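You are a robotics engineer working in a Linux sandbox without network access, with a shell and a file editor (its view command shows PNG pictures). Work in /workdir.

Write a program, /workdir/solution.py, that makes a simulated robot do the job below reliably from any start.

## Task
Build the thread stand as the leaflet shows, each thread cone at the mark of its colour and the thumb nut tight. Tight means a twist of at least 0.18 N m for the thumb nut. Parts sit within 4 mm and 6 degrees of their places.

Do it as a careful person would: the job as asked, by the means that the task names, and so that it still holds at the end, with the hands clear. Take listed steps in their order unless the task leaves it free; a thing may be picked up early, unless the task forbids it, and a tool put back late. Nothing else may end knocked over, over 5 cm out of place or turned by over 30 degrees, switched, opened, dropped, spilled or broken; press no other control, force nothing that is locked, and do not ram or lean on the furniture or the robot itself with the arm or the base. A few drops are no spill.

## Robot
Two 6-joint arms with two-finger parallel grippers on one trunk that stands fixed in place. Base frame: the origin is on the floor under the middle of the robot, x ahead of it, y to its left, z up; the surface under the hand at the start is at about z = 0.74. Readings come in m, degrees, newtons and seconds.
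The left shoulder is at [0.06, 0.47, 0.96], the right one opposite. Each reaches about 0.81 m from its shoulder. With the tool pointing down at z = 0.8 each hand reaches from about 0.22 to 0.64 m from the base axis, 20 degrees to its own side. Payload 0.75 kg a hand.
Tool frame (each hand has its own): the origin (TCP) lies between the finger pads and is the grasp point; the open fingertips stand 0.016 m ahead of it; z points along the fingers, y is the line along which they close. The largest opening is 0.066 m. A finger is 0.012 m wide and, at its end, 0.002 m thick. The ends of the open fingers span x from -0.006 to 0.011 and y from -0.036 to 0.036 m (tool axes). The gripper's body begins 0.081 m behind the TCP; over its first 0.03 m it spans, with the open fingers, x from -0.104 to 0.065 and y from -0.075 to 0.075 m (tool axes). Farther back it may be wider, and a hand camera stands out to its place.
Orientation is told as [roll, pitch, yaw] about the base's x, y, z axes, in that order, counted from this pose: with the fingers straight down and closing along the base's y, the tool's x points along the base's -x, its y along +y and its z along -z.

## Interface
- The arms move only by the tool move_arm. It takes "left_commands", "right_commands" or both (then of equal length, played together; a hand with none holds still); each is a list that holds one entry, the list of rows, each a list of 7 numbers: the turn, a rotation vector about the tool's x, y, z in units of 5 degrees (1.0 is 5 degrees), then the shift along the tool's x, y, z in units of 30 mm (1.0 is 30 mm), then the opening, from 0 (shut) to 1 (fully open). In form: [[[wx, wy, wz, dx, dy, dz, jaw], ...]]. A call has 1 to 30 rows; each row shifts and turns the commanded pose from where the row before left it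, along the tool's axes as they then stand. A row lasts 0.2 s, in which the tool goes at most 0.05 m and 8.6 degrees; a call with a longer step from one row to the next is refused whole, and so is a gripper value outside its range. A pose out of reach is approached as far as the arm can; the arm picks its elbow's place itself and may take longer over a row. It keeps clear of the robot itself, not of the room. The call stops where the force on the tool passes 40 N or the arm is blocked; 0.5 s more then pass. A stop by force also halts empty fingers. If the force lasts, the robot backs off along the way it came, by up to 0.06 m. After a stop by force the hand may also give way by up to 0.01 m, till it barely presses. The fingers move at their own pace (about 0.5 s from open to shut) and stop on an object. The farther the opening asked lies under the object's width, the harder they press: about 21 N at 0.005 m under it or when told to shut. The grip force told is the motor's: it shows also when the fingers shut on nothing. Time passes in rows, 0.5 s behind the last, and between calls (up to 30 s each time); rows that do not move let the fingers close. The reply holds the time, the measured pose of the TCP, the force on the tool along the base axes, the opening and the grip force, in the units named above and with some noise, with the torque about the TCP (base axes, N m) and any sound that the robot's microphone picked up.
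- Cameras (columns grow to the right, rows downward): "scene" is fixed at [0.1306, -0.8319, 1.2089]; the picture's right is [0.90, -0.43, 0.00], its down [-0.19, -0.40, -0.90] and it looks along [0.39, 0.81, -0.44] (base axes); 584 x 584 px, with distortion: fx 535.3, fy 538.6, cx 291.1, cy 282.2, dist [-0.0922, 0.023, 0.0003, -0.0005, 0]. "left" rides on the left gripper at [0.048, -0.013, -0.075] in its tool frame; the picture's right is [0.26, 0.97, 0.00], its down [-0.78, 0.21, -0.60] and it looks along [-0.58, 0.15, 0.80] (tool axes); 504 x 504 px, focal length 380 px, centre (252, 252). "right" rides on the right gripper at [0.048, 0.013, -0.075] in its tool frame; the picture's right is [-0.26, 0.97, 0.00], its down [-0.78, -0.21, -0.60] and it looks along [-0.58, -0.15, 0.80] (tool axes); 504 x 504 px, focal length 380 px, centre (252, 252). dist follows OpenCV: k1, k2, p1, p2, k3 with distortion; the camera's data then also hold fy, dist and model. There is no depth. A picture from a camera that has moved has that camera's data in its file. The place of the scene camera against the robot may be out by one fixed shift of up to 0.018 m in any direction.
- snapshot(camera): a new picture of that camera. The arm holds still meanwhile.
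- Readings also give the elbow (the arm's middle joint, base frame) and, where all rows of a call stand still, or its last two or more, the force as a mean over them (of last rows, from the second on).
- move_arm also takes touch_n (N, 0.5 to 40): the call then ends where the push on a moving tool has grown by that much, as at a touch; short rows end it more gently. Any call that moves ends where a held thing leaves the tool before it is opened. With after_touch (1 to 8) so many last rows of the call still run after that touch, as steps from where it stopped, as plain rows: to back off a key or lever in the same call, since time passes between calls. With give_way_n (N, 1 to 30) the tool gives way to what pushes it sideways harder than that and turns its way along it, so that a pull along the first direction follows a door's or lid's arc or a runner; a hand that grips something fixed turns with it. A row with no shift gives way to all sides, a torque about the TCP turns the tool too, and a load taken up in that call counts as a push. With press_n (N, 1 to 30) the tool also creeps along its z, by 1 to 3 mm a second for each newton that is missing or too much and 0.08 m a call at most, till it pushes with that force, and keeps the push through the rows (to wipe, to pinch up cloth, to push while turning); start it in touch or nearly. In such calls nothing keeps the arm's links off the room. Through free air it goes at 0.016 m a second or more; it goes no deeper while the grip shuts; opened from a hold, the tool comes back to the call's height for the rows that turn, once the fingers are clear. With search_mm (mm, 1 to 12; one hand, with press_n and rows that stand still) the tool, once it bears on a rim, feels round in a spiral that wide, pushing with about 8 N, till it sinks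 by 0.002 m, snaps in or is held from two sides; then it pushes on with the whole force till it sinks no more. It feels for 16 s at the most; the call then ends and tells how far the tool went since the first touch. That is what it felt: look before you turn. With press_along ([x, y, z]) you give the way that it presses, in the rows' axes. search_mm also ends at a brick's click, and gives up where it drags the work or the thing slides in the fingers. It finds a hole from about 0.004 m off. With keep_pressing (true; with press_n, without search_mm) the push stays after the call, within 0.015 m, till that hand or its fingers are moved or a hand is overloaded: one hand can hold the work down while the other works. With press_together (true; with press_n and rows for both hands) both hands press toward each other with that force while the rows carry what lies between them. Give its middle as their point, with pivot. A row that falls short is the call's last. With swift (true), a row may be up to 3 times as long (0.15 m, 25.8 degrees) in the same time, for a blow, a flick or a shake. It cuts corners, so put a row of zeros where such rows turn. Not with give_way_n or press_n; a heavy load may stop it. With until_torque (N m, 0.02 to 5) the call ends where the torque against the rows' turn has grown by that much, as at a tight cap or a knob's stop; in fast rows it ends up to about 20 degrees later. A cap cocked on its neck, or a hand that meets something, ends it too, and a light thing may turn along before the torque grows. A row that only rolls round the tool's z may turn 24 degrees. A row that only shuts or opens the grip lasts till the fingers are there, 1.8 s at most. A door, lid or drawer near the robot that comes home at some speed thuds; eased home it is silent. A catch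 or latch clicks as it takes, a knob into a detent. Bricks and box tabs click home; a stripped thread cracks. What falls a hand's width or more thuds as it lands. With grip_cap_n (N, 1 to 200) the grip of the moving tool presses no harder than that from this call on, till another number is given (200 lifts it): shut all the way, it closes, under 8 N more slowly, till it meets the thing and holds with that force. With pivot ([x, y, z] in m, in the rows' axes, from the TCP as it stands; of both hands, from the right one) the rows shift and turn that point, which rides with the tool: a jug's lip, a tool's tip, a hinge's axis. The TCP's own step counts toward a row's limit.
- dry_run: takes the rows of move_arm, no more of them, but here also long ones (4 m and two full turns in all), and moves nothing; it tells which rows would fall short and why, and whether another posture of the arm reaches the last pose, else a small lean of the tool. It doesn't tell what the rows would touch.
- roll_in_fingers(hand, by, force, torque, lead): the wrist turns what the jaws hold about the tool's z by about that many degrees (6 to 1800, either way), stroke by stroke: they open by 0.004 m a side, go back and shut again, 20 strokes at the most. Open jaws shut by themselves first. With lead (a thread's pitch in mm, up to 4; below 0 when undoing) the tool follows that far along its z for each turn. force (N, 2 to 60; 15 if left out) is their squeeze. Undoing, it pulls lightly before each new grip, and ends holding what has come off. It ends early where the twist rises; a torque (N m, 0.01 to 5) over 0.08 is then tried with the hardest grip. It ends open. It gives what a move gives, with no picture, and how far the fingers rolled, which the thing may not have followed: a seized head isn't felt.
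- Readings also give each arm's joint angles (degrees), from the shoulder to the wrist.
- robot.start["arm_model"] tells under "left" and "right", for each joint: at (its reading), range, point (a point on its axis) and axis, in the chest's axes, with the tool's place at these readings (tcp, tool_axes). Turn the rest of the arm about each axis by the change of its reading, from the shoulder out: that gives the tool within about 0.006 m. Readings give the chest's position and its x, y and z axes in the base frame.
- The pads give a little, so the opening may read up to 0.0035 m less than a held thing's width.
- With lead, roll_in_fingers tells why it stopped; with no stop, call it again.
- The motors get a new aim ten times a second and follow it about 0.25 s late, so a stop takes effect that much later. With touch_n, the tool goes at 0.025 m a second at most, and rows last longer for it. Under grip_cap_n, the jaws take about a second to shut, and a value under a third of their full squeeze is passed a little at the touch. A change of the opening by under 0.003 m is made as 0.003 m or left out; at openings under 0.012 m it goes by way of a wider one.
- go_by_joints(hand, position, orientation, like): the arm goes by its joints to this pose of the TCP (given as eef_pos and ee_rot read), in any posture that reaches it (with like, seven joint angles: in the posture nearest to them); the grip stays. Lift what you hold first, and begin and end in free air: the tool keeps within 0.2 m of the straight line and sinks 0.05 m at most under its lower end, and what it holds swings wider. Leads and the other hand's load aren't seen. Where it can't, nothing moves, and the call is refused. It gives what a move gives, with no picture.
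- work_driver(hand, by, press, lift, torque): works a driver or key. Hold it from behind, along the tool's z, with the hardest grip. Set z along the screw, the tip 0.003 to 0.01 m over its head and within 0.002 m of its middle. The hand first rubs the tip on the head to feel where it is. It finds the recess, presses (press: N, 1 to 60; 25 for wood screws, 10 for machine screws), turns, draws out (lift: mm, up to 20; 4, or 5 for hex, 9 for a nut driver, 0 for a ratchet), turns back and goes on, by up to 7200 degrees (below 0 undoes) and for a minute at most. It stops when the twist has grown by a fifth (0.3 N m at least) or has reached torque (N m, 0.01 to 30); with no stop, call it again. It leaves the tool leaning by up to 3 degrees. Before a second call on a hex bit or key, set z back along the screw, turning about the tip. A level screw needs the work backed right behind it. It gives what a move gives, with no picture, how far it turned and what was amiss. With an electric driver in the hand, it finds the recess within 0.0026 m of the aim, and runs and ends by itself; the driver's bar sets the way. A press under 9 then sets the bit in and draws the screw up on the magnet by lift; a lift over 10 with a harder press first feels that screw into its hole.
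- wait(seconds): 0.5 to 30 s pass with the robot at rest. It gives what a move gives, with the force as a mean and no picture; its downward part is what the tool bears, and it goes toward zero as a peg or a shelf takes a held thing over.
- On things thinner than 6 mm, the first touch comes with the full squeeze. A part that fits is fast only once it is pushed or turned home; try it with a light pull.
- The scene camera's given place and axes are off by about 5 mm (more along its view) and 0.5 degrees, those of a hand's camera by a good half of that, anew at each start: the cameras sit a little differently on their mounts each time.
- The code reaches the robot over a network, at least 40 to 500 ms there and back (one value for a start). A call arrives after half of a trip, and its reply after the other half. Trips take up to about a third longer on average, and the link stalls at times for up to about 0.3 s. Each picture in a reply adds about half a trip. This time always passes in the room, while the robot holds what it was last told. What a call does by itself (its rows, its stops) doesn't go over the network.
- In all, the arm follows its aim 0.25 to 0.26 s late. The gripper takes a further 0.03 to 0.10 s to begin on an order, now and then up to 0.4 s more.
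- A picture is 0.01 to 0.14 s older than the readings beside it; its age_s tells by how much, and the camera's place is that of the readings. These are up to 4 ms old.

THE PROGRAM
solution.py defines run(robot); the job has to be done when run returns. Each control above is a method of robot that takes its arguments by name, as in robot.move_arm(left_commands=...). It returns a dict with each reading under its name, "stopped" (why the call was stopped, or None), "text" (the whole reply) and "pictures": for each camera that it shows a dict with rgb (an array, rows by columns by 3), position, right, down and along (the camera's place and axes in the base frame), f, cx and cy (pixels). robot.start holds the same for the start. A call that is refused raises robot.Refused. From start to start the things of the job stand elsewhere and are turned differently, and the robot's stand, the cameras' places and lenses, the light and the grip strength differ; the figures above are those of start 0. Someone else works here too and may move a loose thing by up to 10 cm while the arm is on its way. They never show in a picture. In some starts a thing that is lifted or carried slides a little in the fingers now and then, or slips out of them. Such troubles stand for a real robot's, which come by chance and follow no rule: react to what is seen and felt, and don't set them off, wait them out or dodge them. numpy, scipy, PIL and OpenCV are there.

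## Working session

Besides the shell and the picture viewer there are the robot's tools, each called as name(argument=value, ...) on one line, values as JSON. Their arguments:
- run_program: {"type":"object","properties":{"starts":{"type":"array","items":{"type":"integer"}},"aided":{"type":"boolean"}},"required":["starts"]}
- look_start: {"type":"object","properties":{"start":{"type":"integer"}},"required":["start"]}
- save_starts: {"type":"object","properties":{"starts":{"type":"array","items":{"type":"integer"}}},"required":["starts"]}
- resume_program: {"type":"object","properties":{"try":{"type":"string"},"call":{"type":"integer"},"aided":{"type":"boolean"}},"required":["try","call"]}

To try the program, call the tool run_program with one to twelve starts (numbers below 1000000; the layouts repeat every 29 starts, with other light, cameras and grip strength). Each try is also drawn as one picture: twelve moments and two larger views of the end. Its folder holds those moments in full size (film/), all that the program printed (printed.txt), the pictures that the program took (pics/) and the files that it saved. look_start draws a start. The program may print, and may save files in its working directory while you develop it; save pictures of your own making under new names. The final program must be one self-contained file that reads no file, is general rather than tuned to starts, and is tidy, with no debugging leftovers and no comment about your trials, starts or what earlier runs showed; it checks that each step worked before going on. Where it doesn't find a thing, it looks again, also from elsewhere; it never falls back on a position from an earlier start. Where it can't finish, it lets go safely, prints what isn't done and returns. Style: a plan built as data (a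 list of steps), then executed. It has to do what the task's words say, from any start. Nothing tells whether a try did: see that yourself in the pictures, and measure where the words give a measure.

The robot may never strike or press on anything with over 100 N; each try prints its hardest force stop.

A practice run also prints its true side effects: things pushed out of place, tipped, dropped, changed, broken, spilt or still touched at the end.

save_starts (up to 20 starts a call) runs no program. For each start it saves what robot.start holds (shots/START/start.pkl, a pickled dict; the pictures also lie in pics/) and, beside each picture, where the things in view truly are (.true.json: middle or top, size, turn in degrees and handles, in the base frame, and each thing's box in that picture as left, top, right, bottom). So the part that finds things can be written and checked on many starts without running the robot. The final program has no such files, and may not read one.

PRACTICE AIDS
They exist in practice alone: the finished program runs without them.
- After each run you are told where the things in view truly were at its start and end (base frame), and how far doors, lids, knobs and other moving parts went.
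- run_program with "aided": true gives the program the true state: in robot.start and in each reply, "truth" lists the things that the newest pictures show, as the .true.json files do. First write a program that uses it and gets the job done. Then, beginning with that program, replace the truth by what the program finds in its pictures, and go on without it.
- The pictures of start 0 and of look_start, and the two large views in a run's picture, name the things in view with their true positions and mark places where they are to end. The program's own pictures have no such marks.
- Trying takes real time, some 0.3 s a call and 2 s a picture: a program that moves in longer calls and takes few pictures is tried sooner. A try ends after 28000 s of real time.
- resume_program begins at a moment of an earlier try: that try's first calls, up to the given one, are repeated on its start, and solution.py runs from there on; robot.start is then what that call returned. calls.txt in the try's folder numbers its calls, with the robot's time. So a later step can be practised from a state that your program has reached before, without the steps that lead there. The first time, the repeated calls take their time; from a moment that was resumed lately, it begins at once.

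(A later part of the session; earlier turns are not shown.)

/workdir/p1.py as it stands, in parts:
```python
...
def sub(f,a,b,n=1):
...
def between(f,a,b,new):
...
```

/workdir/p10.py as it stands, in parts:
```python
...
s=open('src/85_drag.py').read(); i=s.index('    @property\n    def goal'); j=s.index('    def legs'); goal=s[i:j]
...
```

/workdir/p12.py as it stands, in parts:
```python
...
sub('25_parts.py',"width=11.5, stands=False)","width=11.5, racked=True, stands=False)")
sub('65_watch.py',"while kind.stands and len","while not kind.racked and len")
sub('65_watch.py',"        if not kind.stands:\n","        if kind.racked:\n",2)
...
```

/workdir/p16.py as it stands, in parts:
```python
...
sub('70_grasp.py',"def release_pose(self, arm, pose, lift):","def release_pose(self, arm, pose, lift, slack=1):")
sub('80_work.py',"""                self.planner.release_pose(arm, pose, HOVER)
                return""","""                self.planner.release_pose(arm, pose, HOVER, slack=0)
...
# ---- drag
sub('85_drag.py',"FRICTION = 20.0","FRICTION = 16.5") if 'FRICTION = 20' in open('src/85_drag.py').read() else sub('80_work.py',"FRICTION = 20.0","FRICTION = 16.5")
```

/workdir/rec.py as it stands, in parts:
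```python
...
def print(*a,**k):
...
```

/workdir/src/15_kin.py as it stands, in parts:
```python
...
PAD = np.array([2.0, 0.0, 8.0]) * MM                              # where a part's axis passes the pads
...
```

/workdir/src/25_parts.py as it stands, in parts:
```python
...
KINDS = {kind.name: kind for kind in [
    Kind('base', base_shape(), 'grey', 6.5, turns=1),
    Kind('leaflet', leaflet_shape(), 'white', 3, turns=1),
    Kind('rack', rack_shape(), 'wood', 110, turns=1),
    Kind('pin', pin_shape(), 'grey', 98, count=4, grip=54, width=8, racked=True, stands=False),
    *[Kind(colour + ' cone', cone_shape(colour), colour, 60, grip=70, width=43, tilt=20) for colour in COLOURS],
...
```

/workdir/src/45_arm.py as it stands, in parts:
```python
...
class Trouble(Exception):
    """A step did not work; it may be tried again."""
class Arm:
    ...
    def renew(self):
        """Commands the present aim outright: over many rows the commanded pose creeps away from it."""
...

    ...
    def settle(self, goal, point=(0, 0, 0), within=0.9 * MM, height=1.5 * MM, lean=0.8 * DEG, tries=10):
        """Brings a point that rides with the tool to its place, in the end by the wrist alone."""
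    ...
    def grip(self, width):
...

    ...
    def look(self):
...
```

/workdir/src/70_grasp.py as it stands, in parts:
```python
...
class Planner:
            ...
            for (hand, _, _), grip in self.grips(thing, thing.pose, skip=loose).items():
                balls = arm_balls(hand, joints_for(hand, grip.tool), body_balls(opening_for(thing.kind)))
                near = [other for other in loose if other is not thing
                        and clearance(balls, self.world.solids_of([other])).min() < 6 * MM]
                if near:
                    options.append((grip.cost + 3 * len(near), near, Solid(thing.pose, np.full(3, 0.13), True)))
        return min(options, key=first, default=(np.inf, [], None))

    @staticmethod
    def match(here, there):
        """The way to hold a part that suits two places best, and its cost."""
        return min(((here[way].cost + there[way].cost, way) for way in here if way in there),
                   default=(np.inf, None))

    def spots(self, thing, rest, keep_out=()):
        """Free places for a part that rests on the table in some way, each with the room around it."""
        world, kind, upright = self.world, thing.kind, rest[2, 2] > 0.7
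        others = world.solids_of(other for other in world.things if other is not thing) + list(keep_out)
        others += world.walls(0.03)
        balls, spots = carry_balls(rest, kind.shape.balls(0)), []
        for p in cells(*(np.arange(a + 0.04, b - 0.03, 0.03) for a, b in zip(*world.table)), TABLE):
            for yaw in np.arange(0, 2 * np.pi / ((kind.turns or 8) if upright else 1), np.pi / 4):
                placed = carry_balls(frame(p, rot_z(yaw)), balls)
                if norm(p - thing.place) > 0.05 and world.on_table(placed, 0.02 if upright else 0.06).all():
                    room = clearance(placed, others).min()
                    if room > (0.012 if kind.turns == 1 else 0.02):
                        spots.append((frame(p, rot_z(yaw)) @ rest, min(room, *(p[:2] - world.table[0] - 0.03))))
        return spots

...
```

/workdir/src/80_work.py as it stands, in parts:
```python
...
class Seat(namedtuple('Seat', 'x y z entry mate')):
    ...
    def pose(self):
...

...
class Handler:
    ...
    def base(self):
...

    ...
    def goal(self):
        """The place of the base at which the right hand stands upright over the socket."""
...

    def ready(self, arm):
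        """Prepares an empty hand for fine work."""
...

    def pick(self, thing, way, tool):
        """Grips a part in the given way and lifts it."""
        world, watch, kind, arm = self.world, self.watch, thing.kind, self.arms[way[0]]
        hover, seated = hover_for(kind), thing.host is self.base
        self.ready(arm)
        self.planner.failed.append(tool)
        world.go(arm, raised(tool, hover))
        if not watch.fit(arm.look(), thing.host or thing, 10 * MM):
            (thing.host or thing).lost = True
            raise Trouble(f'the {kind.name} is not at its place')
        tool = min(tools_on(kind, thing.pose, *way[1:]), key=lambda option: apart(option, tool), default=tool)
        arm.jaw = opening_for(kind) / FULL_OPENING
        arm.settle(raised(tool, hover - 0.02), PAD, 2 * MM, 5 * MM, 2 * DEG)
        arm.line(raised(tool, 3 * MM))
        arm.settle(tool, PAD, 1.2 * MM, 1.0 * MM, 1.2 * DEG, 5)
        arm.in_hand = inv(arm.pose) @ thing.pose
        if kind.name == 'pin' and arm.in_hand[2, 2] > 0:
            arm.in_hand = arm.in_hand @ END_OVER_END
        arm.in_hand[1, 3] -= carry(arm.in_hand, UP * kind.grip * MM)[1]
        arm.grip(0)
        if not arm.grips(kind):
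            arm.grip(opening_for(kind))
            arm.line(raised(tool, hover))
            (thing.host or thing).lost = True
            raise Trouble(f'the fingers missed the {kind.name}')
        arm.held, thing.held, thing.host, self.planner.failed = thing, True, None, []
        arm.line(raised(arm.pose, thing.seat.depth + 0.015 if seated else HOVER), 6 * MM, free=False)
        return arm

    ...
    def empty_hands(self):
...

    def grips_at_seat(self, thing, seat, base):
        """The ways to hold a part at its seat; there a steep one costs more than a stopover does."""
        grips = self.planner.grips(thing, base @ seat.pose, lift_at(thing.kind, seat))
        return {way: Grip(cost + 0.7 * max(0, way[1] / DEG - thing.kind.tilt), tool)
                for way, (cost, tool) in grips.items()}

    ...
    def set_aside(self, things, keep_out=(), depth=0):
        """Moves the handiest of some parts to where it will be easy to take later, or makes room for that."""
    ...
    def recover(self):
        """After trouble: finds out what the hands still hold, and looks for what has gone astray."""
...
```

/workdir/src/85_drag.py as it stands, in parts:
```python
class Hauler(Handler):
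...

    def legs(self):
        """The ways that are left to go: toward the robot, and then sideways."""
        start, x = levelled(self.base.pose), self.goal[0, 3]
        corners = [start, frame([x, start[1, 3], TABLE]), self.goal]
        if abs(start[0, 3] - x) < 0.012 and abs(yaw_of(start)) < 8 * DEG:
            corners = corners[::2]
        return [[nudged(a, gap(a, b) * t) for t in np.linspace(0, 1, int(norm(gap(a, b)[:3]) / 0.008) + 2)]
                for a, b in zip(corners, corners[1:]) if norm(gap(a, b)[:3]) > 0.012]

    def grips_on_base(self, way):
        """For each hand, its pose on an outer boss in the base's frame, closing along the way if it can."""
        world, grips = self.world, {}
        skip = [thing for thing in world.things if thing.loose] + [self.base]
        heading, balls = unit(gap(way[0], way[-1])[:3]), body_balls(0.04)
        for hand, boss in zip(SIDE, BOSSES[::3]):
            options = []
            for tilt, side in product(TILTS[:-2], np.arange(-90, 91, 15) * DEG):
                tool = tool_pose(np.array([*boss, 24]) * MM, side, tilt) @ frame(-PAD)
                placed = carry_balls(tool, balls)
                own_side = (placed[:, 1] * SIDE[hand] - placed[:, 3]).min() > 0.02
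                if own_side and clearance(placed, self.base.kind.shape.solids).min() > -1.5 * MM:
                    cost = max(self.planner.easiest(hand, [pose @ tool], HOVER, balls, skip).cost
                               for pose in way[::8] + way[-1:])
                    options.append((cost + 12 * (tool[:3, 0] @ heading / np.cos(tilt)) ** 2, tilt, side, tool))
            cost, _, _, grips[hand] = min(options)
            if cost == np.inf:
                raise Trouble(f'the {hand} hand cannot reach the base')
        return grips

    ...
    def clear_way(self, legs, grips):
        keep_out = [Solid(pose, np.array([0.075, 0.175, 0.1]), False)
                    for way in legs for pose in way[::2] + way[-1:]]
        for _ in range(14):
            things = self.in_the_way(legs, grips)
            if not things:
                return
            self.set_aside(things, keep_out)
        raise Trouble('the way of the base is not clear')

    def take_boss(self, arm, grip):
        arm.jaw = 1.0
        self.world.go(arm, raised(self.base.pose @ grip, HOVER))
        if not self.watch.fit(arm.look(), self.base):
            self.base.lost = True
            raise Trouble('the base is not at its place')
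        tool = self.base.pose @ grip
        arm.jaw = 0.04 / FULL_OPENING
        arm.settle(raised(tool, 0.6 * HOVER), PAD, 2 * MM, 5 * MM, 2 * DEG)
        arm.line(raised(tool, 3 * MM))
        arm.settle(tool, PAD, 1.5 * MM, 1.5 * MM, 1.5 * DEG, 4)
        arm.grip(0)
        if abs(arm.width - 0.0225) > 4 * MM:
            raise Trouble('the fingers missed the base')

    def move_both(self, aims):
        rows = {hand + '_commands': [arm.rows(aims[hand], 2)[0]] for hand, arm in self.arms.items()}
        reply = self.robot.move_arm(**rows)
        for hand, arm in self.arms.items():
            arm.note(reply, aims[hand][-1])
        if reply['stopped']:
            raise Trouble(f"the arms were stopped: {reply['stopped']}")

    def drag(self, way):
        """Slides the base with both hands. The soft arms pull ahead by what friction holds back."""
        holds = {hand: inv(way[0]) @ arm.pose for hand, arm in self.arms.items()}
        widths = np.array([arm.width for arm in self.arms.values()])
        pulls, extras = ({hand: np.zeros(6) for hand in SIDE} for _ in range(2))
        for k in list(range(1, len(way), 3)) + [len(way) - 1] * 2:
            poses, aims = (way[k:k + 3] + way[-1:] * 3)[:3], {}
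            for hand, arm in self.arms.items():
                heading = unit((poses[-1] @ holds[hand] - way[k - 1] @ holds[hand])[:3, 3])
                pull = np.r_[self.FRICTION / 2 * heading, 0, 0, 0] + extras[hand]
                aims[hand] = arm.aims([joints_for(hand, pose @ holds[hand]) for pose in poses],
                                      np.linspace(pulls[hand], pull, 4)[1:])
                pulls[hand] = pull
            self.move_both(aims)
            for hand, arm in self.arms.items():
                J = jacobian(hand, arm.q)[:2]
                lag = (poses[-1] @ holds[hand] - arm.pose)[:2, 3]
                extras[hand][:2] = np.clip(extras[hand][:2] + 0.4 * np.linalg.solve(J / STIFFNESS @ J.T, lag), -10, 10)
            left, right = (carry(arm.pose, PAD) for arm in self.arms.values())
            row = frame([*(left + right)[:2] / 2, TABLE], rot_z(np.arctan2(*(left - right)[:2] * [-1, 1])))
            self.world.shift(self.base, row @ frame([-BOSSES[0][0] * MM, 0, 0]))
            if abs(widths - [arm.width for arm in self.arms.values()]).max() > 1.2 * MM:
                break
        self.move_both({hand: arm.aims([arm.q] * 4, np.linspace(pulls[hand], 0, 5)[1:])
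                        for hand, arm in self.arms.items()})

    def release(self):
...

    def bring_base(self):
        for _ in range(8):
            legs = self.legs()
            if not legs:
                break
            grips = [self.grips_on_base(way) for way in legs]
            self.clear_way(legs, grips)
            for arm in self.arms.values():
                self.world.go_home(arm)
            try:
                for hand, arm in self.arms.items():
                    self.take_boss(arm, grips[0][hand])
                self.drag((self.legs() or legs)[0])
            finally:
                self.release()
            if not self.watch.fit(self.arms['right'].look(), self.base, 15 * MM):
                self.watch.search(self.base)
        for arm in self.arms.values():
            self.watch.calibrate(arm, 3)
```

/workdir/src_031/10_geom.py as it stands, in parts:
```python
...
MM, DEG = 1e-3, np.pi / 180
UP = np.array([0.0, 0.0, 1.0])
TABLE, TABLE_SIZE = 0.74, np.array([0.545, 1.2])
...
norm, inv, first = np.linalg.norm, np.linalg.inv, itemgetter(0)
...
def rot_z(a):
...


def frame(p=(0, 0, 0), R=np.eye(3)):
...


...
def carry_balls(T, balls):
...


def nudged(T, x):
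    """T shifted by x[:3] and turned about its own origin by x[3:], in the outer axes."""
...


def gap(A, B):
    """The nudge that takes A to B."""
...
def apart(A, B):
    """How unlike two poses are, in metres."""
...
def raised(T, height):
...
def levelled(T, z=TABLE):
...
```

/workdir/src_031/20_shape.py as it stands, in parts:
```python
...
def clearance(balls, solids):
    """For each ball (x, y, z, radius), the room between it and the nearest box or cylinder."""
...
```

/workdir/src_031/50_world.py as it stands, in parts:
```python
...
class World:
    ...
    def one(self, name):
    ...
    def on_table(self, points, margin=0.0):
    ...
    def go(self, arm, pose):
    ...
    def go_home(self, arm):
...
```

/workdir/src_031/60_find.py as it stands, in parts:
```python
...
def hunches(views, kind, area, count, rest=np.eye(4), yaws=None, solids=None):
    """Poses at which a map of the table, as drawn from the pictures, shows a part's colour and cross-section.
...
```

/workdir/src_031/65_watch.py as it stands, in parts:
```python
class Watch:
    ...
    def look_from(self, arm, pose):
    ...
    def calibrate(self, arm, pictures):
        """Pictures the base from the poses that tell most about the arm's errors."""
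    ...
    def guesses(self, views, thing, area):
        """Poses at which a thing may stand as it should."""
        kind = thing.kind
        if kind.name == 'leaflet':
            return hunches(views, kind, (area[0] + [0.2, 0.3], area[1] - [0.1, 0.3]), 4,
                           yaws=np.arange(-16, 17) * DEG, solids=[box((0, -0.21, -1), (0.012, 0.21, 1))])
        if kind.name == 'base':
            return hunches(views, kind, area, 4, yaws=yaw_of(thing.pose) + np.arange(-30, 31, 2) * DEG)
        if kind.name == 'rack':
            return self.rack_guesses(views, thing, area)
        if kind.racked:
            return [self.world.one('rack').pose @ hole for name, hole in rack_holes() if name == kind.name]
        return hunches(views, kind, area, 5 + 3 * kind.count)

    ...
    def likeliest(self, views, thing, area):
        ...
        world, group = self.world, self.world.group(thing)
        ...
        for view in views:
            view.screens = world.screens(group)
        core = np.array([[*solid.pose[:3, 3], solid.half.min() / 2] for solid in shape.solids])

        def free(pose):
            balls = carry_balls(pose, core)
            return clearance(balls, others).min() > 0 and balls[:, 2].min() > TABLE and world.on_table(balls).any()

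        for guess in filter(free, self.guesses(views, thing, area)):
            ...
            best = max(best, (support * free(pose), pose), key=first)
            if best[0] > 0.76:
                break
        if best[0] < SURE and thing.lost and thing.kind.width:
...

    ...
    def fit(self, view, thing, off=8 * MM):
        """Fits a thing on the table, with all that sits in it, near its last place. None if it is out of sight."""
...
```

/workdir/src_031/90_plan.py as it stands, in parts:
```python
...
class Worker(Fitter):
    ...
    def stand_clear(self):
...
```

```bash
cd /workdir; cat src/87_fit.py src/90_plan.py; cat mock.py; cat full.py
```

```text
class Fitter(Hauler):
    """Fits parts to the stand."""

    HOPS = [(0, 0), (0, 0), (1.5, 0), (-1.5, 0), (0, 1.5), (0, -1.5), (2, 2), (-2, -2), (2, -2), (-2, 2)]
    PUSH, TIGHT, NUT_CAUGHT = 7.0, 0.18, 7 * MM

    def measure(self, arm):
        """Measures the held part and the stand in one picture."""
        view = arm.look()
        self.watch.fit_held(view, arm)
        if self.watch.fit(view, self.base, 4 * MM) is False and not self.watch.fit(view, self.base, 20 * MM):
            self.base.lost = True
            raise Trouble('the base is not at its place')

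    def end_pose(self, arm, seat):
        """The pose that the held part is to end in."""
        pose = self.base.pose @ seat.pose
        if seat.mate:
            mate = self.world.one(seat.mate)
            lean = carry(mate.pose, UP * (seat.entry - mate.seat.z) * MM)
            pose = frame([*lean[:2], pose[2, 3]], rot_z(yaw_of(mate.pose)))
        return self.planner.release_pose(arm, pose, seat.depth + 0.01) @ arm.in_hand

    def waiting_pose(self, arm, seat):
        """The tool's pose over a seat. A pin waits to one side, where its tip shows against the plain base."""
        tool = raised(self.end_pose(arm, seat), seat.depth + 0.015) @ inv(arm.in_hand)
        if arm.held.kind.name == 'pin':
            eye, tip = (tool @ camera_mount(arm.hand))[:3, 3], (tool @ arm.in_hand)[:3, 3]
            behind = eye + (tip - eye) * (eye[2] - TABLE - 0.012) / (eye[2] - tip[2])
            plain = carry(self.base.pose, np.array([[seat.x + 5, seat.y + y, 12] for y in (-32, 32)]) * MM)
            for shift in sorted(plain - behind, key=norm):
                q = reachable(arm.hand, frame(shift) @ tool)
                if q is not None and self.world.room(arm.hand, [q], arm.balls())[0] > 2 * MM:
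                    return frame(shift) @ tool
        return tool

    def height_over(self, arm, pose):
        return arm.part[2, 3] - pose[2, 3]

    def wiggle(self, arm, pose):
        """Pushes the held part down while its foot circles and it twists a little."""
        here = raised(pose, self.height_over(arm, pose) - MM)
        twist = (3 if arm.held.kind.turns else 10) * DEG
        poses = [nudged(here, np.r_[r * np.cos(a), r * np.sin(a), 0, 0, 0, r / (1.5 * MM) * twist * np.sin(1.5 * a)])
                 for a, r in zip(np.arange(16) * np.pi / 3, np.r_[0, 0, [1.5 * MM] * 12, 0, 0])]
        arm.push(poses, self.PUSH * np.r_[0.4, 0.7, [1] * 13, 0.5])

    def sink(self, arm, pose, start, end):
        """Lowers the held part from one height over its end pose to another, unless it is blocked."""
        entered = max(start - 0.009, end)
        for height in np.linspace(entered, end, int(np.ceil((entered - end) / 0.016)) + 1):
            arm.line(raised(pose, height - 2.5 * MM) @ inv(arm.in_hand), 3 * MM, free=False)
            for _ in range(2):
                if self.height_over(arm, pose) > height + 3 * MM:
                    self.wiggle(arm, pose)
            if self.height_over(arm, pose) > height + 3 * MM:
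                break

    def try_entry(self, arm, seat, pose, end):
        """Lowers the held part onto its mate; tells whether it is then seen to be nearly down."""
        arm.settle(raised(pose, seat.depth + 4 * MM) @ inv(arm.in_hand), arm.in_hand[:3, 3], tries=7)
        self.sink(arm, pose, seat.depth + 4 * MM, end)
        for again in (True, False):
            felt = self.height_over(arm, pose)
            self.watch.fit_held(arm.look(), arm)
            height = self.height_over(arm, pose)
            if norm(gap(pose, arm.part)[:2]) > 7 * MM or arm.part[2, 2] < np.cos(9 * DEG):
                return False
            if height < end + 4 * MM:
                return True
            if again and felt + 2 * MM < height < seat.depth - 3 * MM:
                self.sink(arm, pose, height, end)
            else:
                return False

    def insert(self, arm, seat, end=0.0):
        """Brings the held part into or onto its mate, down to `end` above its seat."""
        clear = seat.depth + 0.015
        for hop in self.HOPS[:None if arm.held.kind.racked else 4]:
            self.world.go(arm, self.waiting_pose(arm, seat))
            self.measure(arm)
            pose = nudged(self.end_pose(arm, seat), np.r_[np.array(hop) * MM, 0, 0, 0, 0])
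            if norm(gap(pose, arm.part)[:2]) > 5 * MM:
                arm.line(raised(pose, clear - 3 * MM) @ inv(arm.in_hand), 8 * MM)
            arm.held.seat = seat
            try:
                if self.try_entry(arm, seat, pose, end):
                    return pose
            except Trouble:
                if not arm.empty:
                    arm.line(raised(arm.pose, max(0, clear - self.height_over(arm, pose))), 4 * MM, free=False)
                raise
            arm.line(raised(arm.pose, clear - self.height_over(arm, pose)), 4 * MM, free=False)
        kind = arm.held.kind
        if not kind.racked:
            self.set_down(arm)
        raise Trouble(f'the {kind.name} does not go in')

    def mount(self, name, boss=0):
        if name == 'cone':
            name = self.world.marks[boss] + ' cone'
        seat, things = seat_for(name, boss), self.world.all(name)
        things = [thing for thing in things if thing.seat == seat] or [thing for thing in things if not thing.seat]
        if things[0].fitted:
            return
        arm = self.fetch(things, seat)
        thing, pose = arm.held, self.insert(arm, seat)
        arm.push([pose] * 9, self.PUSH * np.array([0.2, 0.4, 0.6, 0.8, 1, 1, 0.6, 0.3, 0]))
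        self.let_go(arm, lift_at(thing.kind, seat))
        self.check_seat(thing, [arm.look()])
        if not thing.fitted:
            raise Trouble(f'the {name} does not sit at its place')

    def start_nut(self, nut, seat):
        """Sets the nut on the end of its stud, and keeps the hand there."""
        arm = self.fetch([nut], seat)
        pose = self.insert(arm, seat, self.NUT_CAUGHT)
        self.wiggle(arm, pose)
        nut.pose, nut.held, nut.host, arm.held = raised(pose, self.height_over(arm, pose)), False, self.base, None
        return arm

    def return_to_nut(self, nut):
        way, grip = min(self.planner.grips(nut, nut.pose, 0.025, product(SIDE, [0.0], [0.0])).items(),
                        key=lambda item: item[1].cost)
        arm = self.arms[way[0]]
        self.watch.look_from(arm, raised(grip.tool, 0.025))
        arm.settle(raised(grip.tool, 0.02), PAD * UP, 2 * MM, 3 * MM, 1.5 * DEG)
        arm.line(raised(grip.tool, 4 * MM), 4 * MM)
        return arm

    def regrip_nut(self, arm, nut):
        """Opens, swings the wrist back, measures the nut and grips it again."""
        arm.grip(opening_for(nut.kind))
        arm.roll(-150 * DEG - arm.aim[5])
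        if not self.watch.fit_alone(arm.look(), nut, spread(1.5, 2, 0.5, 0.1)):
            nut.lost, nut.host = True, None
            raise Trouble('the thumb nut is not on its stud')
        tool = frame(carry(nut.pose, UP * (nut.kind.grip * MM + PAD[2] + MM)),
                     rot_z(yaw_of(arm.pose @ frame(R=FINGERS_DOWN))) @ FINGERS_DOWN)
        arm.settle(tool, PAD * UP, 1.0 * MM, 1.0 * MM, 1.2 * DEG, 4)
        arm.in_hand = inv(arm.pose) @ nut.pose
        arm.grip(0)
        if not arm.grips(nut.kind):
            raise Trouble('the fingers missed the thumb nut')

    def tighten(self, arm, running):
        """Turns on in small steps until the twist is ample or the fingers slip; gives the twist."""
        twists = [0.0, 0.0]
        arm.follow([arm.q], free=False)
        while len(twists) < 14 and sorted(twists)[-2] < 1.6 * self.TIGHT:
            twists.append((arm.roll(7 * DEG) or 0) - running)
        arm.roll(arm.motors[5] - arm.aim[5])
        return sorted(twists)[-2]

    def screw_on(self, name):
        """Runs the nut down stroke by stroke, and tightens it."""
        seat, nut = seat_for(name), self.world.one(name)
        arm = self.return_to_nut(nut) if nut.host else self.start_nut(nut, seat)
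        running, twist = [], 0.0
        try:
            for _ in range(24):
                self.regrip_nut(arm, nut)
                height = nut.place[2] - (self.base.pose @ seat.pose)[2, 3]
                if height > self.NUT_CAUGHT - 1.5 * MM:
                    arm.push([arm.part] * 2, [2, 4])
                torque = arm.roll(230 * DEG, until_torque=0.2)
                nut.pose = raised(nut.pose, -0.6 * MM)
                if torque is not None and height > 2 * MM:
                    running.append(torque)
                if height < (4.5 * MM if torque is None else 0.5 * MM):
                    twist = self.tighten(arm, np.median(running or [0.12]))
                    if twist > 1.15 * self.TIGHT:
                        break
        finally:
            arm.grip(opening_for(nut.kind))
            arm.line(raised(arm.pose, 0.025), 5 * MM, free=False)
            arm.grip(FULL_OPENING)
        self.check_seat(nut, [arm.look()])
        if twist < self.TIGHT or not nut.fitted:
            raise Trouble('the thumb nut is not tight')
        print(f'The thumb nut took a twist of about {twist:.2f} N m.')


# ------------------------------------------------------------------ the job

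class Worker(Fitter):
    def look_around(self):
        for arm in self.arms.values():
            arm.go_by_joints(arm.home)
        for arm in self.arms.values():
            self.watch.calibrate(arm, 6)
        self.watch.survey()

    def lay_out(self, name):
        """Passes a part to the right hand while the table between the arms is still free."""
        thing = self.world.one(name)
        for _ in range(4):
            if thing.place[1] < -0.15 or norm((thing.place - shoulder('right'))[:2]) < 0.64:
                return
            self.set_aside([thing])
        raise Trouble(f'the {name} cannot be passed to the right hand')

    def stand_clear(self):
        for arm in self.arms.values():
            self.world.go_home(arm)

    def give_up(self):
        for arm in self.arms.values():
            if arm.held:
                self.set_down(arm)
        self.stand_clear()


Step = namedtuple('Step', 'words action arguments')

PLAN = [
    Step('find the parts', Worker.look_around, ()),
    *[Step(f'lay out the {name}', Worker.lay_out, (name,)) for name in ('guide arm', 'thumb nut')],
    Step('slide the base within reach', Worker.bring_base, ()),
    *[Step(f'pin {boss + 1}', Worker.mount, ('pin', boss)) for boss in (0, 1, 2, 3)],
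    *[Step(f'plate {boss + 1}', Worker.mount, ('plate', boss)) for boss in (0, 1, 2, 3)],
    *[Step(f'holder {boss + 1}', Worker.mount, ('holder', boss)) for boss in (3, 2, 1, 0)],
    *[Step(f'cone {boss + 1}', Worker.mount, ('cone', boss)) for boss in (3, 2, 1, 0)],
    Step('lower mast', Worker.mount, ('lower mast',)),
    Step('upper mast', Worker.mount, ('upper mast',)),
    Step('guide arm', Worker.mount, ('guide arm',)),
    Step('thumb nut', Worker.screw_on, ('thumb nut',)),
    Step('hands clear', Worker.stand_clear, ()),
]
GIVE_UP = Step('let go', Worker.give_up, ())
TRIES = 6


def carry_out(worker, step):
    """Tries a step until it has worked; tells whether it has."""
    for _ in range(TRIES):
        try:
            worker.recover()
            step.action(worker, *step.arguments)
            return True
        except (Trouble, worker.robot.Refused) as trouble:
            print(f'{step.words}: {trouble}')
    return False


def run(robot):
    worker = Worker(robot)
    for done, step in enumerate(PLAN):
        if not carry_out(worker, step):
            carry_out(worker, GIVE_UP)
            print('Not done: ' + ', '.join(step.words for step in PLAN[done:]) + '.')
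            return
    print('The thread stand is built.')
"""kinematic mock of the plan"""
from dev import *
import dev,t21,traceback
from t21 import worker
EV=[]; VERB=[False]
def ev(*a):
    EV.append(' '.join(map(str,a)))
    if VERB[0]: print('   ',EV[-1],flush=True)
def follow(s,path,free=True,wrench=None):
    k=K[0]; s.motors=s.to_motors(path[-1]); s.aim=s.motors
    if not in_range(path[-1],1*DEG) or norm(wrist_of(s.hand,forward(s.hand,path[-1])[0]))>.604: ev('RANGE',path[-1]/DEG)
def grip(s,width):
    s.jaw=float(np.clip(width/FULL_OPENING,0,1)); s.width=width
    if width==0:
        p=carry(s.pose,PAD); w=K[0].world
        t=min((t for t in w.things if t.kind.width),key=lambda t:norm(carry(t.pose,UP*t.kind.grip*MM)-p)) if not s.held else s.held
        s.width=(t.kind.width-1.2)*MM if s.held or norm(carry(t.pose,UP*t.kind.grip*MM)-p)<.015 else .0225
def settle(s,goal,*a,**k): s.follow([joints_for(s.hand,goal)]); return 0
Arm.follow,Arm.grip,Arm.settle,Arm.look=follow,grip,settle,lambda s:None
def fit(s,view,thing,*a):
    if thing.upright: s.world.shift(thing,levelled(thing.pose))
    return True
Watch.fit=fit; Watch.fit_alone=lambda *a:True
def fit_held(s,v,arm): arm.held.pose=arm.part; return True
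Watch.fit_held=fit_held; Watch.calibrate=lambda *a:None
def search(s,t): t.lost=False
Watch.search=search
def drag(s,way):
    for h,a in s.arms.items(): a.follow([joints_for(h,way[-1]@inv(way[0])@a.pose)])
    s.world.shift(s.base,way[-1])
Hauler.drag=drag
def sink(s,arm,pose,start,end): arm.line(raised(pose,end)@inv(arm.in_hand))
Fitter.sink=sink
def screw(s,name):
    nut=s.world.one(name); arm=s.start_nut(nut,seat_for(name)); arm.line(raised(arm.pose,.025)); s.return_to_nut(nut)
for i,st in enumerate(PLAN):
    if st.words=='thumb nut': PLAN[i]=st._replace(action=screw)
_pick=Handler.pick
def pick(s,thing,way,tool):
    ev('pick',thing.kind.name,way[0][0],round(way[1]/DEG),(thing.place[:2]/MM).round()); return _pick(s,thing,way,tool)
Handler.pick=pick
_put=Handler.put_down
def put(s,arm,pose): ev('put',(pose[:2,3]/MM).round()); return _put(s,arm,pose)
Handler.put_down=put
K=[None]
class Ref(Exception): pass
t21.R.Refused=Ref
dev.print=lambda *a,**k: ev('PRINT',*a) if not k else __builtins__.print(*a,**k) if hasattr(__builtins__,'print') else __builtins__['print'](*a,**k)
def play(k,first=1,label='',last=99):
    K[0]=k; EV.clear(); t0=time.time(); ok=True; dev.TRIES=3
    for a in k.arms.values(): a.motors=a.aim=a.home.copy() if not a.held else a.motors
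    for st in PLAN[first:last]:
        try: ok=carry_out(k,st)
        except Exception: ev('PRINT',traceback.format_exc()); ok=False
        if not ok: break
    picks=[e.split() for e in EV if e.startswith('pick')]
    steep=[e[5:] for e in EV if e.startswith('pick') and int(e.split('[')[0].split()[-1])>35]
    print(label,'OK' if ok else 'FAILED '+st.words,'%.0fs'%(time.time()-t0),'picks',len(picks),'steep',steep,sorted(set(e for e in EV if e[:5] in('PRINT','RANGE'))),flush=True)
    return ok
def shuffle(k,rng):
    w=k.world; w.things[0].pose=nudged(w.things[0].pose,np.r_[rng.uniform(-.01,.01,2),0,0,0,rng.uniform(-4,4)*DEG])
    for t in w.things:
        if t.loose:
            for _ in range(300):
                p=frame(t.place+np.r_[rng.uniform(-.12,.12,2),0],rot_z(yaw_of(t.pose)+rng.uniform(-.5,.5)))
                b=carry_balls(p,t.kind.shape.balls(0))
                if w.on_table(b,.01).all() and clearance(b,w.solids_of([o for o in w.things if o is not t])).min()>.015 and min(norm((p[:3,3]-shoulder(h))[:2]) for h in SIDE)<.66: t.pose=p; break
if __name__=='__main__':
    np.set_printoptions(precision=1)
    for a in sys.argv[1:]:
        if a=='-v': VERB[0]=True; continue
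        run,_,seed=a.partition(':'); k=worker(run+'/','s1') if 0 else worker(run,'s1')
        if seed: shuffle(k,np.random.default_rng(int(seed)))
        play(k,1,a)
def run(robot):
    k,done=begin(robot)
    try:
        for i,step in list(enumerate(PLAN))[done or 0:STOP]:
            log('STEP',i,step.words); TAG[0]=STEP[0]=step.words
            if not carry_out(k,step): log('FAILED',step.words); save_state('failed',i); break
            save_state('s%d'%(i+1),i+1)
        else: log('ALL DONE', 'grip %.1f'%GRIP[0])
    except Exception: log(traceback.format_exc()); save_state('failed',i)
    dump()
GRIP=[0]
def t_grip(s,r,p,w):
    if p is not True and w==0: GRIP[0]=s.reply[s.hand+'_grasp_force']
trace(Arm,'grip',t_grip)
def t_cap(s,r,p):
    if p is True and time.time()-T0>CAP: raise RuntimeError('dev time cap')
trace(Arm,'look',t_cap)
STOP=99; CAP=2900
TRIES=3
```

```bash
cd /workdir; cat rec.py; cat mk.py; cat p1.py | head -30; cat t21.py | head -40; cat t41.py; cat ev.sh fn.sh
```

```text
import pickle,time,traceback,base64,zlib
np.set_printoptions(precision=1,suppress=True,linewidth=200)
import resource; VF=open('views.pkl','wb'); VIEWS=[]; TAG=['']; LOGF=open('dev.txt','w'); NC=[0]; T0=time.time()
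def log(*a): print('[%d]'%NC[0],*a,file=LOGF,flush=True)
U6=np.array([MM]*3+[DEG]*3)
_look=Arm.look
def _rec(self):
    v=_look(self); w=WK[0].world
    pickle.dump(dict(tag=TAG[0],hand=self.hand,f=v.focal,pose=v.pose,doubt=v.doubt,width=self.width,mount=self.calibration.mount(self.hand),tool=self.pose,motors=self.motors,
      held=self.held and self.held.kind.name,in_hand=self.in_hand,things=things_of(w),call=NC[0],table=w.table),VF); VF.flush(); v.n=len(VIEWS); VIEWS.append(0); return v
Arm.look=_rec
WK=[None]
def things_of(w): return [(t.kind.name,t.pose,w.things.index(t.host) if t.host else -1,t.held,t.seat and tuple(t.seat),t.lost,t.fitted) for t in w.things]
def dump(**k): pickle.dump(dict(cal=WK[0].calibration.__dict__,**k),open('end.pkl','wb'))
class Counting:
    def __init__(s,r): s.r=r; s.start=r.start; s.Refused=r.Refused; s.last=r.start
    def __getattr__(s,n):
        def f(**k):
            NC[0]+=1; o=getattr(s.r,n)(**k)
            if 'left_eef_pos' in o: s.last=o
            if o.get('truth'): check_truth(o['truth'])
            if o.get('stopped'): log('STOPPED',n,o['stopped'],*[a.calibration.tool(h,joints_for(h,read_pose(o,h)))[:3,3]/MM for h,a in WK[0].arms.items() if h+'_commands' in k])
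            if 'out of reach' in o.get('text',''): log('CLIPPED',[l for l in o['text'].split('\n') if 'reach' in l])
            for l in o.get('text','').split('\n'):
                if 'sound' in l.lower() or 'heard' in l.lower(): log('SOUND',l[:200])
            return o
        return f
def save_state(name,extra=None):
    k=WK[0]; w=k.world
    S=dict(cal=k.calibration.__dict__,things=things_of(w),table=w.table,known=w.known,marks=w.marks,call=NC[0],extra=extra,
      arms={h:(a.aim,a.bias,a.jaw,w.things.index(a.held) if a.held else -1,a.in_hand,a.motors,a.width) for h,a in k.arms.items()})
    pickle.dump(S,open('state_%s.pkl'%name,'wb')); log('state',name,'t=%.0f real=%.0f cpu=%.0f mb=%.0f'%(k.robot.last['t'],time.time()-T0,time.process_time(),resource.getrusage(resource.RUSAGE_SELF).ru_maxrss/1e3))
def load_state(k,S):
    w=k.world; k.calibration.__dict__.update(S['cal']); w.table,w.known=S['table'],S['known']; NC[0]=S['call']
    w.things[:]=[Thing(KINDS[r[0]],r[1],None,r[4] and Seat(*r[4]) if len(r)>4 else None,r[3],len(r)>4 and r[5],r[6] if len(r)>6 else bool(r[4])) for r in S['things']]; w.marks=S.get('marks',COLOURS)
    for t,r in zip(w.things,S['things']):
        t.host=w.things[r[2]] if r[2]>=0 else None
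        if len(r)==4 and t.host is w.things[0]: t.seat=seat_for(t.kind.name,int(np.argmin([abs(b[1]*MM-carry(inv(w.things[0].pose),t.place)[1]) for b in BOSSES])))
    for h,a in k.arms.items():
        a.aim,a.bias,a.jaw,i,a.in_hand,a.motors,a.width=S['arms'][h]; a.held=w.things[i] if i>=0 else None
    return S['extra']
def trace(cls,name,f):
    old=getattr(cls,name)
    def new(self,*a,**k):
        pre=f(self,None,True,*a,**k)
        try: r=old(self,*a,**k)
        except Trouble as e: log('  trouble in',name,':',e); raise
        f(self,r,(pre,),*a,**k); return r
    setattr(cls,name,new)
FITS=[]
_fi=Fit.__init__
def _fit(self,*a,**k): _fi(self,*a,**k); FITS[:]=[self]
Fit.__init__=_fit
def t_fit(s,r,p,view,thing,*a):
    if p is True: return thing.pose
    log('  fit',thing.kind.name,'v%d'%view.n,r,'sup %.2f n %d'%(FITS[0].support,FITS[0].count),gap(p[0],FITS[0].pose)/U6)
def t_loose(s,r,p,*a):
    if p is not True: FITS[:]=[r]
trace(Watch,'fit_loose',t_loose)
def t_held(s,r,p,view,arm):
    if p is True: return arm.in_hand
    P=carry(inv(p[0]),PAD); d=(carry(FITS[0].pose,P)-PAD)/MM; a=gap(p[0],FITS[0].pose)[3:]/DEG
    log('  held v%d'%view.n,r,'sup %.2f n %d'%(FITS[0].support,FITS[0].count),d,a,'SLID '+arm.held.kind.name if r and (norm(d)>4 or norm(a)>4) else '')
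def t_pick(s,r,p,thing,way,tool):
    if p is True: TAG[0]='pick '+thing.kind.name; log('pick',thing.kind.name,way[0],'tilt %d side %d'%(round(way[1]/DEG),way[2]/DEG),thing.place/MM,'q',joints_for(way[0],tool)/DEG)
    else: log('  width %.1f'%(r.width/MM),'in hand',r.in_hand[:3,3]/MM)
def t_settle(s,r,p,goal,*a,**k):
    if p is True: return NC[0]
    log('  settle',NC[0]-p[0],'calls miss %.1f'%(r/MM),gap(s.pose,goal)/U6)
def t_line(s,r,p,goal,*a,**k):
    if p is not True: log('  line short',gap(s.pose,goal)/U6,'F',np.array(s.reply[s.hand+'_force']))
def t_alone(s,r,p,view,thing,*a):
    if p is True: return thing.pose
    log('  alone',thing.kind.name,'v%d'%view.n,r,'sup %.2f n %d'%(FITS[0].support,FITS[0].count),gap(p[0],FITS[0].pose)/U6)
def t_wig(s,r,p,arm,pose):
    if p is True: return s.height_over(arm,pose)
    log('  wiggle %.1f -> %.1f'%(p[0]/MM,s.height_over(arm,pose)/MM))
def t_ins(s,r,p,arm,*a):
    if p is not True: log('  inserted at %.1f'%(s.height_over(arm,r)/MM))
def t_entry(s,r,p,arm,seat,pose,end):
    if p is not True and not r: log('  NO ENTRY',arm.held.kind.name,gap(pose,arm.part)/U6)
trace(Fitter,'try_entry',t_entry)
def t_push(s,r,p,poses,force):
    if p is not True and np.ndim(force)==0: log('  sink short',gap(s.part,poses[-1])/U6)
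trace(Arm,'push',t_push)
def t_like(s,r,p,views,thing,area):
    if p is not True and r[0]<.72 and r[0]>.4: log('  likeliest',thing.kind.name,'%.2f'%r[0],r[1][:3,3]/MM)
trace(Watch,'likeliest',t_like)
def t_roll(s,r,p,a,**k):
    if p is not True and a>0: log('  roll %d'%(a/DEG),r and round(r,2))
def t_put(s,r,p,arm,pose):
    if p is True: log('  put down at',pose[:3,3]/MM)
def t_search(s,r,p,thing):
    if p is True: TAG[0]='search '+thing.kind.name; log('search',thing.kind.name,thing.place/MM)
    else: log('  found at',thing.place/MM,thing.pose[:3,2])
for c,n,f in ((Watch,'fit',t_fit),(Watch,'fit_held',t_held),(Watch,'fit_alone',t_alone),(Watch,'search',t_search),(Handler,'pick',t_pick),(Handler,'put_down',t_put),(Arm,'settle',t_settle),(Arm,'line',t_line),(Arm,'roll',t_roll),(Fitter,'wiggle',t_wig),(Fitter,'insert',t_ins)): trace(c,n,f)
_print=print
def print(*a,**k):
    if k: _print(*a,**k)
    else: log('PRINT',*a)
def begin(robot):
    k=WK[0]=Worker(Counting(robot))
    SS=[pickle.loads(zlib.decompress(base64.b64decode(x))) for x in STATE]
    return k,(load_state(k,min(SS,key=lambda S:sum(norm(S['arms'][h][5]-a.motors) for h,a in k.arms.items()))) if SS else None)
def t_both(s,r,p,aims):
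    if p is not True: log('  both',*[np.r_[a.pose[:3,3]/MM,a.width/MM,a.reply[h+'_force']] for h,a in s.arms.items()])
trace(Hauler,'move_both',t_both)
def t_follow(s,r,p,path,*a,**k):
    if p is True: return s.q
    if len(path)==1 and DEEP: log('     step asked',(path[0]-p[0])/DEG*10,'got',(s.q-p[0])/DEG*10,'bias',s.bias/DEG*10)
DEEP=False
trace(Arm,'follow',t_follow)

def t_clear(s,r,p,*a):
    if p is True: return NC[0]
    if NC[0]>p[0]: save_state('cleared')
trace(Hauler,'clear_way',t_clear)

NAMES={'thread stand base':'base','spool pin':'pin','spool plate':'plate','cone holder':'holder','thread guide':'guide arm','pin block':'rack'}
SAID={}; STEP=['']
def check_truth(truth):
    k=WK[0]; w=k.world
    if not w.known: return
    for t in truth:
        n=NAMES.get(t['name'],t['name'].replace('thread ',''))
        if n=='leaflet' or not w.all(n): continue
        c=np.array(t['centre']); D=KINDS[n].shape.data[:,:3]; mid=(D.min(0)+D.max(0))/2
        if n=='pin': mid=UP*.05
        if 'cone' in n or n=='base': mid=UP*D[:,2].max()/2
        if n=='base' and 'slide' in STEP[0]: continue
        P={x:x.pose for x in w.all(n)}
        for a in k.arms.values():
            if a.held in P: P[a.held]=a.calibration.tool(a.hand,joints_for(a.hand,read_pose(k.robot.last,a.hand)))@a.in_hand
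        x=min(P,key=lambda x:norm(carry(P[x],mid)-c)); d=c-carry(P[x],mid)
        if n=='rack': d[2]=0
        if (norm(d)>(.012 if x.held else .013) or (t['tilt']>8 and not x.held)) and norm(SAID.get(x,np.zeros(3))-d)>.008:
            SAID[x]=d; log('TRUTH',n,'held' if x.held else '',c/MM,'off',d/MM,'tilt',t['tilt'],'yaw',t['yaw'])
# python mk.py script.py [run state]...  -> solution.py
import sys,glob,base64,zlib,pickle
src=''.join(open(f).read() for f in sorted(glob.glob('/workdir/src/*.py')))
st=[]
for r,n in zip(sys.argv[2::2],sys.argv[3::2]):
    f=glob.glob(f'/workdir/runs/{r}*/state_{n}.pkl')[0]; b=open(f,'rb').read(); st.append(base64.b64encode(zlib.compress(b)).decode()); print(f,'call',pickle.loads(b)['call'])
open('/workdir/solution.py','w').write(src+'\nSTATE=%r\n'%st+open('/workdir/rec.py').read()+open(sys.argv[1]).read())
compile(open('/workdir/solution.py').read(),'s','exec')
import re
def sub(f,a,b,n=1):
    p='/workdir/src/'+f; s=open(p).read(); assert s.count(a)>=1,(f,a); assert n==0 or s.count(a)==n,(f,a,s.count(a)); open(p,'w').write(s.replace(a,b))
def between(f,a,b,new):
    p='/workdir/src/'+f; s=open(p).read(); i=s.index(a); j=s.index(b,i+1) if b else len(s); open(p,'w').write(s[:i]+new+s[j:])
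from dev import *
class R: start=pickle.load(open('shots/0/start.pkl','rb'))
def worker(run,name):
    S=pickle.load(open(rundir(run)+f'/state_{name}.pkl','rb')); k=Worker(R); w=k.world
    k.calibration.__dict__.update(S['cal']); w.table,w.known=S['table'],S['known']
    w.things[:]=[Thing(KINDS[r[0]],r[1],None,r[4] and Seat(*r[4]) if len(r)>4 else None,r[3],False,r[6] if len(r)>6 else bool(r[4])) for r in S['things']]; w.marks=S.get('marks',COLOURS)
    for t,r in zip(w.things,S['things']): t.host=w.things[r[2]] if r[2]>=0 else None
    for h,a in k.arms.items(): a.aim,a.bias,a.jaw,i,a.in_hand,a.motors,a.width=S['arms'][h]; a.held=w.things[i] if i>=0 else None
    return k
if __name__=='__main__':
  for run in ('014_start0','014_start20'):
    k=worker(run,'survey'); t0=time.time(); H=k; legs=H.legs(); G=[H.grips_on_base(w) for w in legs]
    for way,g in zip(legs,G): print(len(way),way[0][:2,3],way[-1][:2,3],{h:np.degrees([np.arccos(-T[2,2]),np.arctan2(-T[1,0],-T[0,0])]) for h,T in g.items()},time.time()-t0)
    def pick(thing,how,tool): print(' park',thing.kind.name,thing.place,how[0],np.degrees(how[1:])); return thing
    def put(thing,spot): print('   to',spot[:2,3],yaw_of(spot)/DEG,time.time()-t0); thing.pose=spot
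    k.pick,k.put_down=pick,put; H.clear_way(legs,G)
"""fallen parts in the mock"""
from mock import *
STEP={'pin':'pin 4','holder':'holder 1','red cone':'cone 3','lower mast':'lower mast','upper mast':'upper mast','plate':'plate 3','thumb nut':'thumb nut','guide arm':'guide arm'}
import copy as cp
def fall(k,name,rng):
    w=k.world; t=[t for t in w.all(name) if not t.seat][0]; kind=t.kind; t.host=None; B=k.base.pose
    for _ in range(1000):
        side=-1 if name!='holder' and 'cone' not in name else 1
        p=carry(B,[rng.uniform(-.06,.25),side*rng.uniform(-.1,.35),0]); rest=kind.rests[-1]
        P=frame(p,rot_z(rng.uniform(0,6.28)))@rest
        for h in (0,.012):
            b=carry_balls(raised(P,h),kind.shape.balls(0))
            if h and abs(carry(inv(B),carry(P,UP*kind.top/2))[:2]).__gt__([.06,.14]).any(): continue
            if w.on_table(b,.005).all() and clearance(b,w.solids_of([o for o in w.things if o is not t])).min()>.002: t.pose=raised(P,h); return t
if __name__=='__main__':
    np.set_printoptions(precision=1); run=sys.argv[1]; N=int(sys.argv[2]); k=worker(run,'s1'); done=1; W=[s.words for s in PLAN]
    for name in sorted(sys.argv[3:],key=lambda n:W.index(STEP[n])):
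        i=W.index(STEP[name]); play(k,done,'prefix',i); done=i
        for seed in range(N):
            k2=cp.deepcopy(k,{id(x):x for x in KINDS.values()}); t=fall(k2,name,np.random.default_rng(seed))
            lab='%s %d at %s yaw %.0f'%(name,seed,(carry(inv(k2.base.pose),carry(t.pose,UP*t.kind.top/2))/MM).round(),yaw_of(t.pose)/DEG)
            import io,contextlib
            with contextlib.redirect_stdout(io.StringIO()) as o: ok=play(k2,i,lab,i+1)
            print(o.getvalue().split(' picks')[0],' '.join(e.split('[')[0].replace('pick '+name,'').strip()+',' for e in EV)[:230],flush=True)
#!/bin/bash
# ev.sh run : the notable events of each start
for d in $(ls -dv runs/$1*); do echo "== $d $(grep ' state ' $d/dev.txt | tail -1)"; awk '/ STEP /{st=$0; sub(/^\[[0-9]+\] STEP [0-9]+ /,"",st)} /PRINT|SLID|NO ENTRY|TRUTH|STOPPED|CLIPPED|SOUND|FAILED|DONE|Error|search|found at/{ if ($0 !~ /torque grew|trouble in|TRUTH base/) print $0}' $d/dev.txt | sed 's/  */ /g; s/\[ /[/g; s/move_arm stopped in //; s/; the commanded.*//' | cut -c1-${2:-130} | head -${3:-14}; done
seg () 
{ 
    awk -v a=$2 -v b=$3 '{n=substr($1,2)+0} n>=a&&n<=b' runs/$1/dev.txt | sed 's/ sd \[.*//; s/  */ /g; s/\[ /[/g; s/move_arm stopped in //; s/; the commanded.*//' | grep -v "${4:-xxxx}" | cut -c1-${5:-125}
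}
```

View /workdir/start0/pics/000_scene.png

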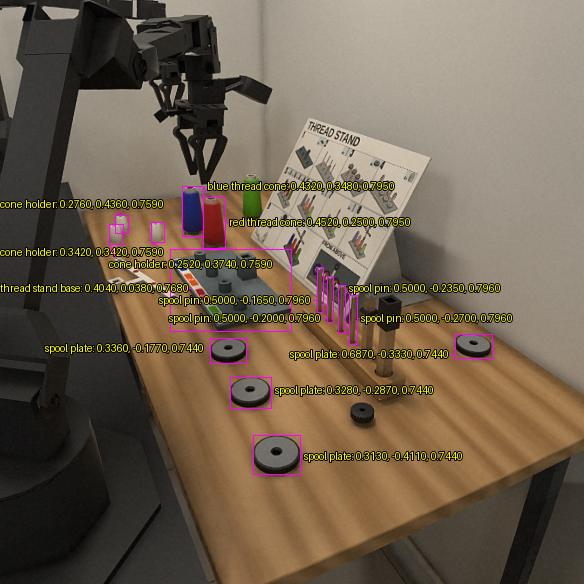

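```bash
cd /workdir; cat > p17.py <<'EOF'
from p1 import *
between('85_drag.py','    def legs(self):','    def grips_on_base','''    @staticmethod
    def way_between(a, b):
        return [nudged(a, gap(a, b) * t) for t in np.linspace(0, 1, int(norm(gap(a, b)[:3]) / 0.008) + 2)]

    def legs(self):
        """The ways that are left to go: toward the robot, and then sideways."""
        start, x = levelled(self.base.pose), self.goal[0, 3]
        corners = [start, frame([x, start[1, 3], TABLE]), self.goal]
        if abs(start[0, 3] - x) < 0.02:
            corners = corners[::2]
        return [self.way_between(a, b) for a, b in zip(corners, corners[1:]) if apart(a, b) > 0.014]

''')
sub('85_drag.py','''            self.set_aside(things, keep_out)
''','''            self.set_aside([thing for thing in things if thing.kind.turns == 1] or things, keep_out)
''')
sub('85_drag.py','''    def take_boss(self, arm, grip):
        arm.jaw = 1.0
''','''    def take_boss(self, arm, grip):
        arm.renew()
        arm.jaw = 1.0
''')
sub('85_drag.py','''    def move_both(self, aims):
''','''    def move_both(self, aims):
        """Moves both arms together; tells whether they went all the way."""
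''')
sub('85_drag.py','''        if reply['stopped']:
            raise Trouble(f"the arms were stopped: {reply['stopped']}")
''','''        return not reply['stopped']
''')
sub('85_drag.py','''            self.move_both(aims)
            for hand, arm in self.arms.items():
                J =''','''            went = self.move_both(aims)
            for hand, arm in self.arms.items():
                J =''')
sub('85_drag.py','0.4 * np.linalg.solve','0.6 * np.linalg.solve')
sub('85_drag.py','''            if abs(widths -''','''            if not went:
                return
            if abs(widths -''')
between('85_drag.py','    def bring_base(self):',None,'''    def bring_base(self):
        self.empty_hands()
        for _ in range(8):
            legs = self.legs()
            if not legs:
                break
            grips = [self.grips_on_base(way) for way in legs]
            self.clear_way(legs, grips)
            self.stand_clear()
            try:
                for hand, arm in self.arms.items():
                    self.take_boss(arm, grips[0][hand])
                self.drag(self.way_between(levelled(self.base.pose), legs[0][-1]))
            finally:
                self.release()
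            if not self.watch.fit(self.arms['right'].look(), self.base, 20 * MM):
                self.base.lost = True
                self.recover()
        for arm in self.arms.values():
            self.watch.calibrate(arm, 3)
''')
sub('80_work.py','''    def grips_at_seat(self''','''    def stand_clear(self):
        self.empty_hands()
        for arm in self.arms.values():
            self.world.go_home(arm)

    def grips_at_seat(self''')
between('90_plan.py','    def stand_clear(self):','Step = namedtuple','''
''')
sub('90_plan.py','''        thing = self.world.one(name)
        for _ in range(4):''','''        thing = self.world.one(name)
        self.empty_hands()
        for _ in range(4):''')
sub('90_plan.py','Worker.give_up','Worker.stand_clear')
sub('87_fit.py','''        self.watch.look_from(arm, raised(grip.tool, 0.025))
''','''        self.ready(arm)
        self.world.go(arm, raised(grip.tool, 0.025))
''')
sub('87_fit.py','''        arm.settle(tool, PAD * UP, 1.0 * MM, 1.0 * MM, 1.2 * DEG, 4)
''','''        if arm.settle(tool, PAD * UP, 1.0 * MM, 1.0 * MM, 1.2 * DEG, 4) > 3 * MM:
            raise Trouble('the fingers do not come to rest around the thumb nut')
''')
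sub('65_watch.py','''        if kind.racked:
            return [self.world''','''        if kind.name == 'guide arm':
            poses = hunches(views, kind, (area[0] - 0.06, area[1] + 0.06), 5)
            return poses + [pose @ frame([-0.116, 0, 0], rot_z(np.pi)) for pose in poses]
        if kind.racked:
            return [self.world''')
sub('65_watch.py','''            if best[0] > 0.76:
''','''            if best[0] > 0.76 and thing.kind.name != 'guide arm':      # its bar alone fits either way round
''')
sub('65_watch.py','''        core = np.array([[*solid.pose[:3, 3], solid.half.min() / 2] for solid in shape.solids])

        def free(pose):
            balls = carry_balls(pose, core)
            return clearance(balls, others).min() > 0 and balls[:, 2].min() > TABLE and world.on_table(balls).any()
''','''        core = np.array([[*solid.pose[:3, 3], solid.half.min() / 2] for solid in shape.solids])

        def free(pose):
            balls = carry_balls(pose, core)
            return clearance(balls, others).min() > 0 and balls[:, 2].min() > TABLE and world.on_table(balls).any()
''')
EOF
python p17.py; cat src/90_plan.py | head -30; grep -n "def free" -A4 src/65_watch.py; python - <<'EOF'
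from dev import *
for n in ('base','rack','guide arm','pin'):
    print(n,[ (s.pose[:3,3]*1e3).round().tolist()+[round(s.half.min()*500,1)] for s in KINDS[n].shape.solids])
EOF
```

```text
# ------------------------------------------------------------------ the job

class Worker(Fitter):
    def look_around(self):
        for arm in self.arms.values():
            arm.go_by_joints(arm.home)
        for arm in self.arms.values():
            self.watch.calibrate(arm, 6)
        self.watch.survey()

    def lay_out(self, name):
        """Passes a part to the right hand while the table between the arms is still free."""
        thing = self.world.one(name)
        self.empty_hands()
        for _ in range(4):
            if thing.place[1] < -0.15 or norm((thing.place - shoulder('right'))[:2]) < 0.64:
                return
            self.set_aside([thing])
        raise Trouble(f'the {name} cannot be passed to the right hand')


Step = namedtuple('Step', 'words action arguments')

PLAN = [
    Step('find the parts', Worker.look_around, ()),
    *[Step(f'lay out the {name}', Worker.lay_out, (name,)) for name in ('guide arm', 'thumb nut')],
    Step('slide the base within reach', Worker.bring_base, ()),
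    *[Step(f'pin {boss + 1}', Worker.mount, ('pin', boss)) for boss in (0, 1, 2, 3)],
157:        def free(pose):
158-            balls = carry_balls(pose, core)
159-            return clearance(balls, others).min() > 0 and balls[:, 2].min() > TABLE and world.on_table(balls).any()
160-
161-        for guess in filter(free, self.guesses(views, thing, area)):
base [[0.0, 0.0, -7.0, np.float64(6.8)], [-12.0, 111.0, 22.0, np.float64(5.0)], [-12.0, 37.0, 22.0, np.float64(5.0)], [-12.0, -37.0, 22.0, np.float64(5.0)], [-12.0, -111.0, 22.0, np.float64(5.0)], [46.0, 0.0, 34.0, np.float64(7.5)]]
rack [[0.0, 0.0, 15.0, np.float64(7.5)]]
guide arm [[-58.0, 0.0, 5.0, np.float64(2.5)], [-32.0, 0.0, 5.0, np.float64(2.5)], [0.0, 0.0, 11.0, np.float64(5.5)]]
pin [[0.0, 0.0, 50.0, np.float64(2.0)]]
```

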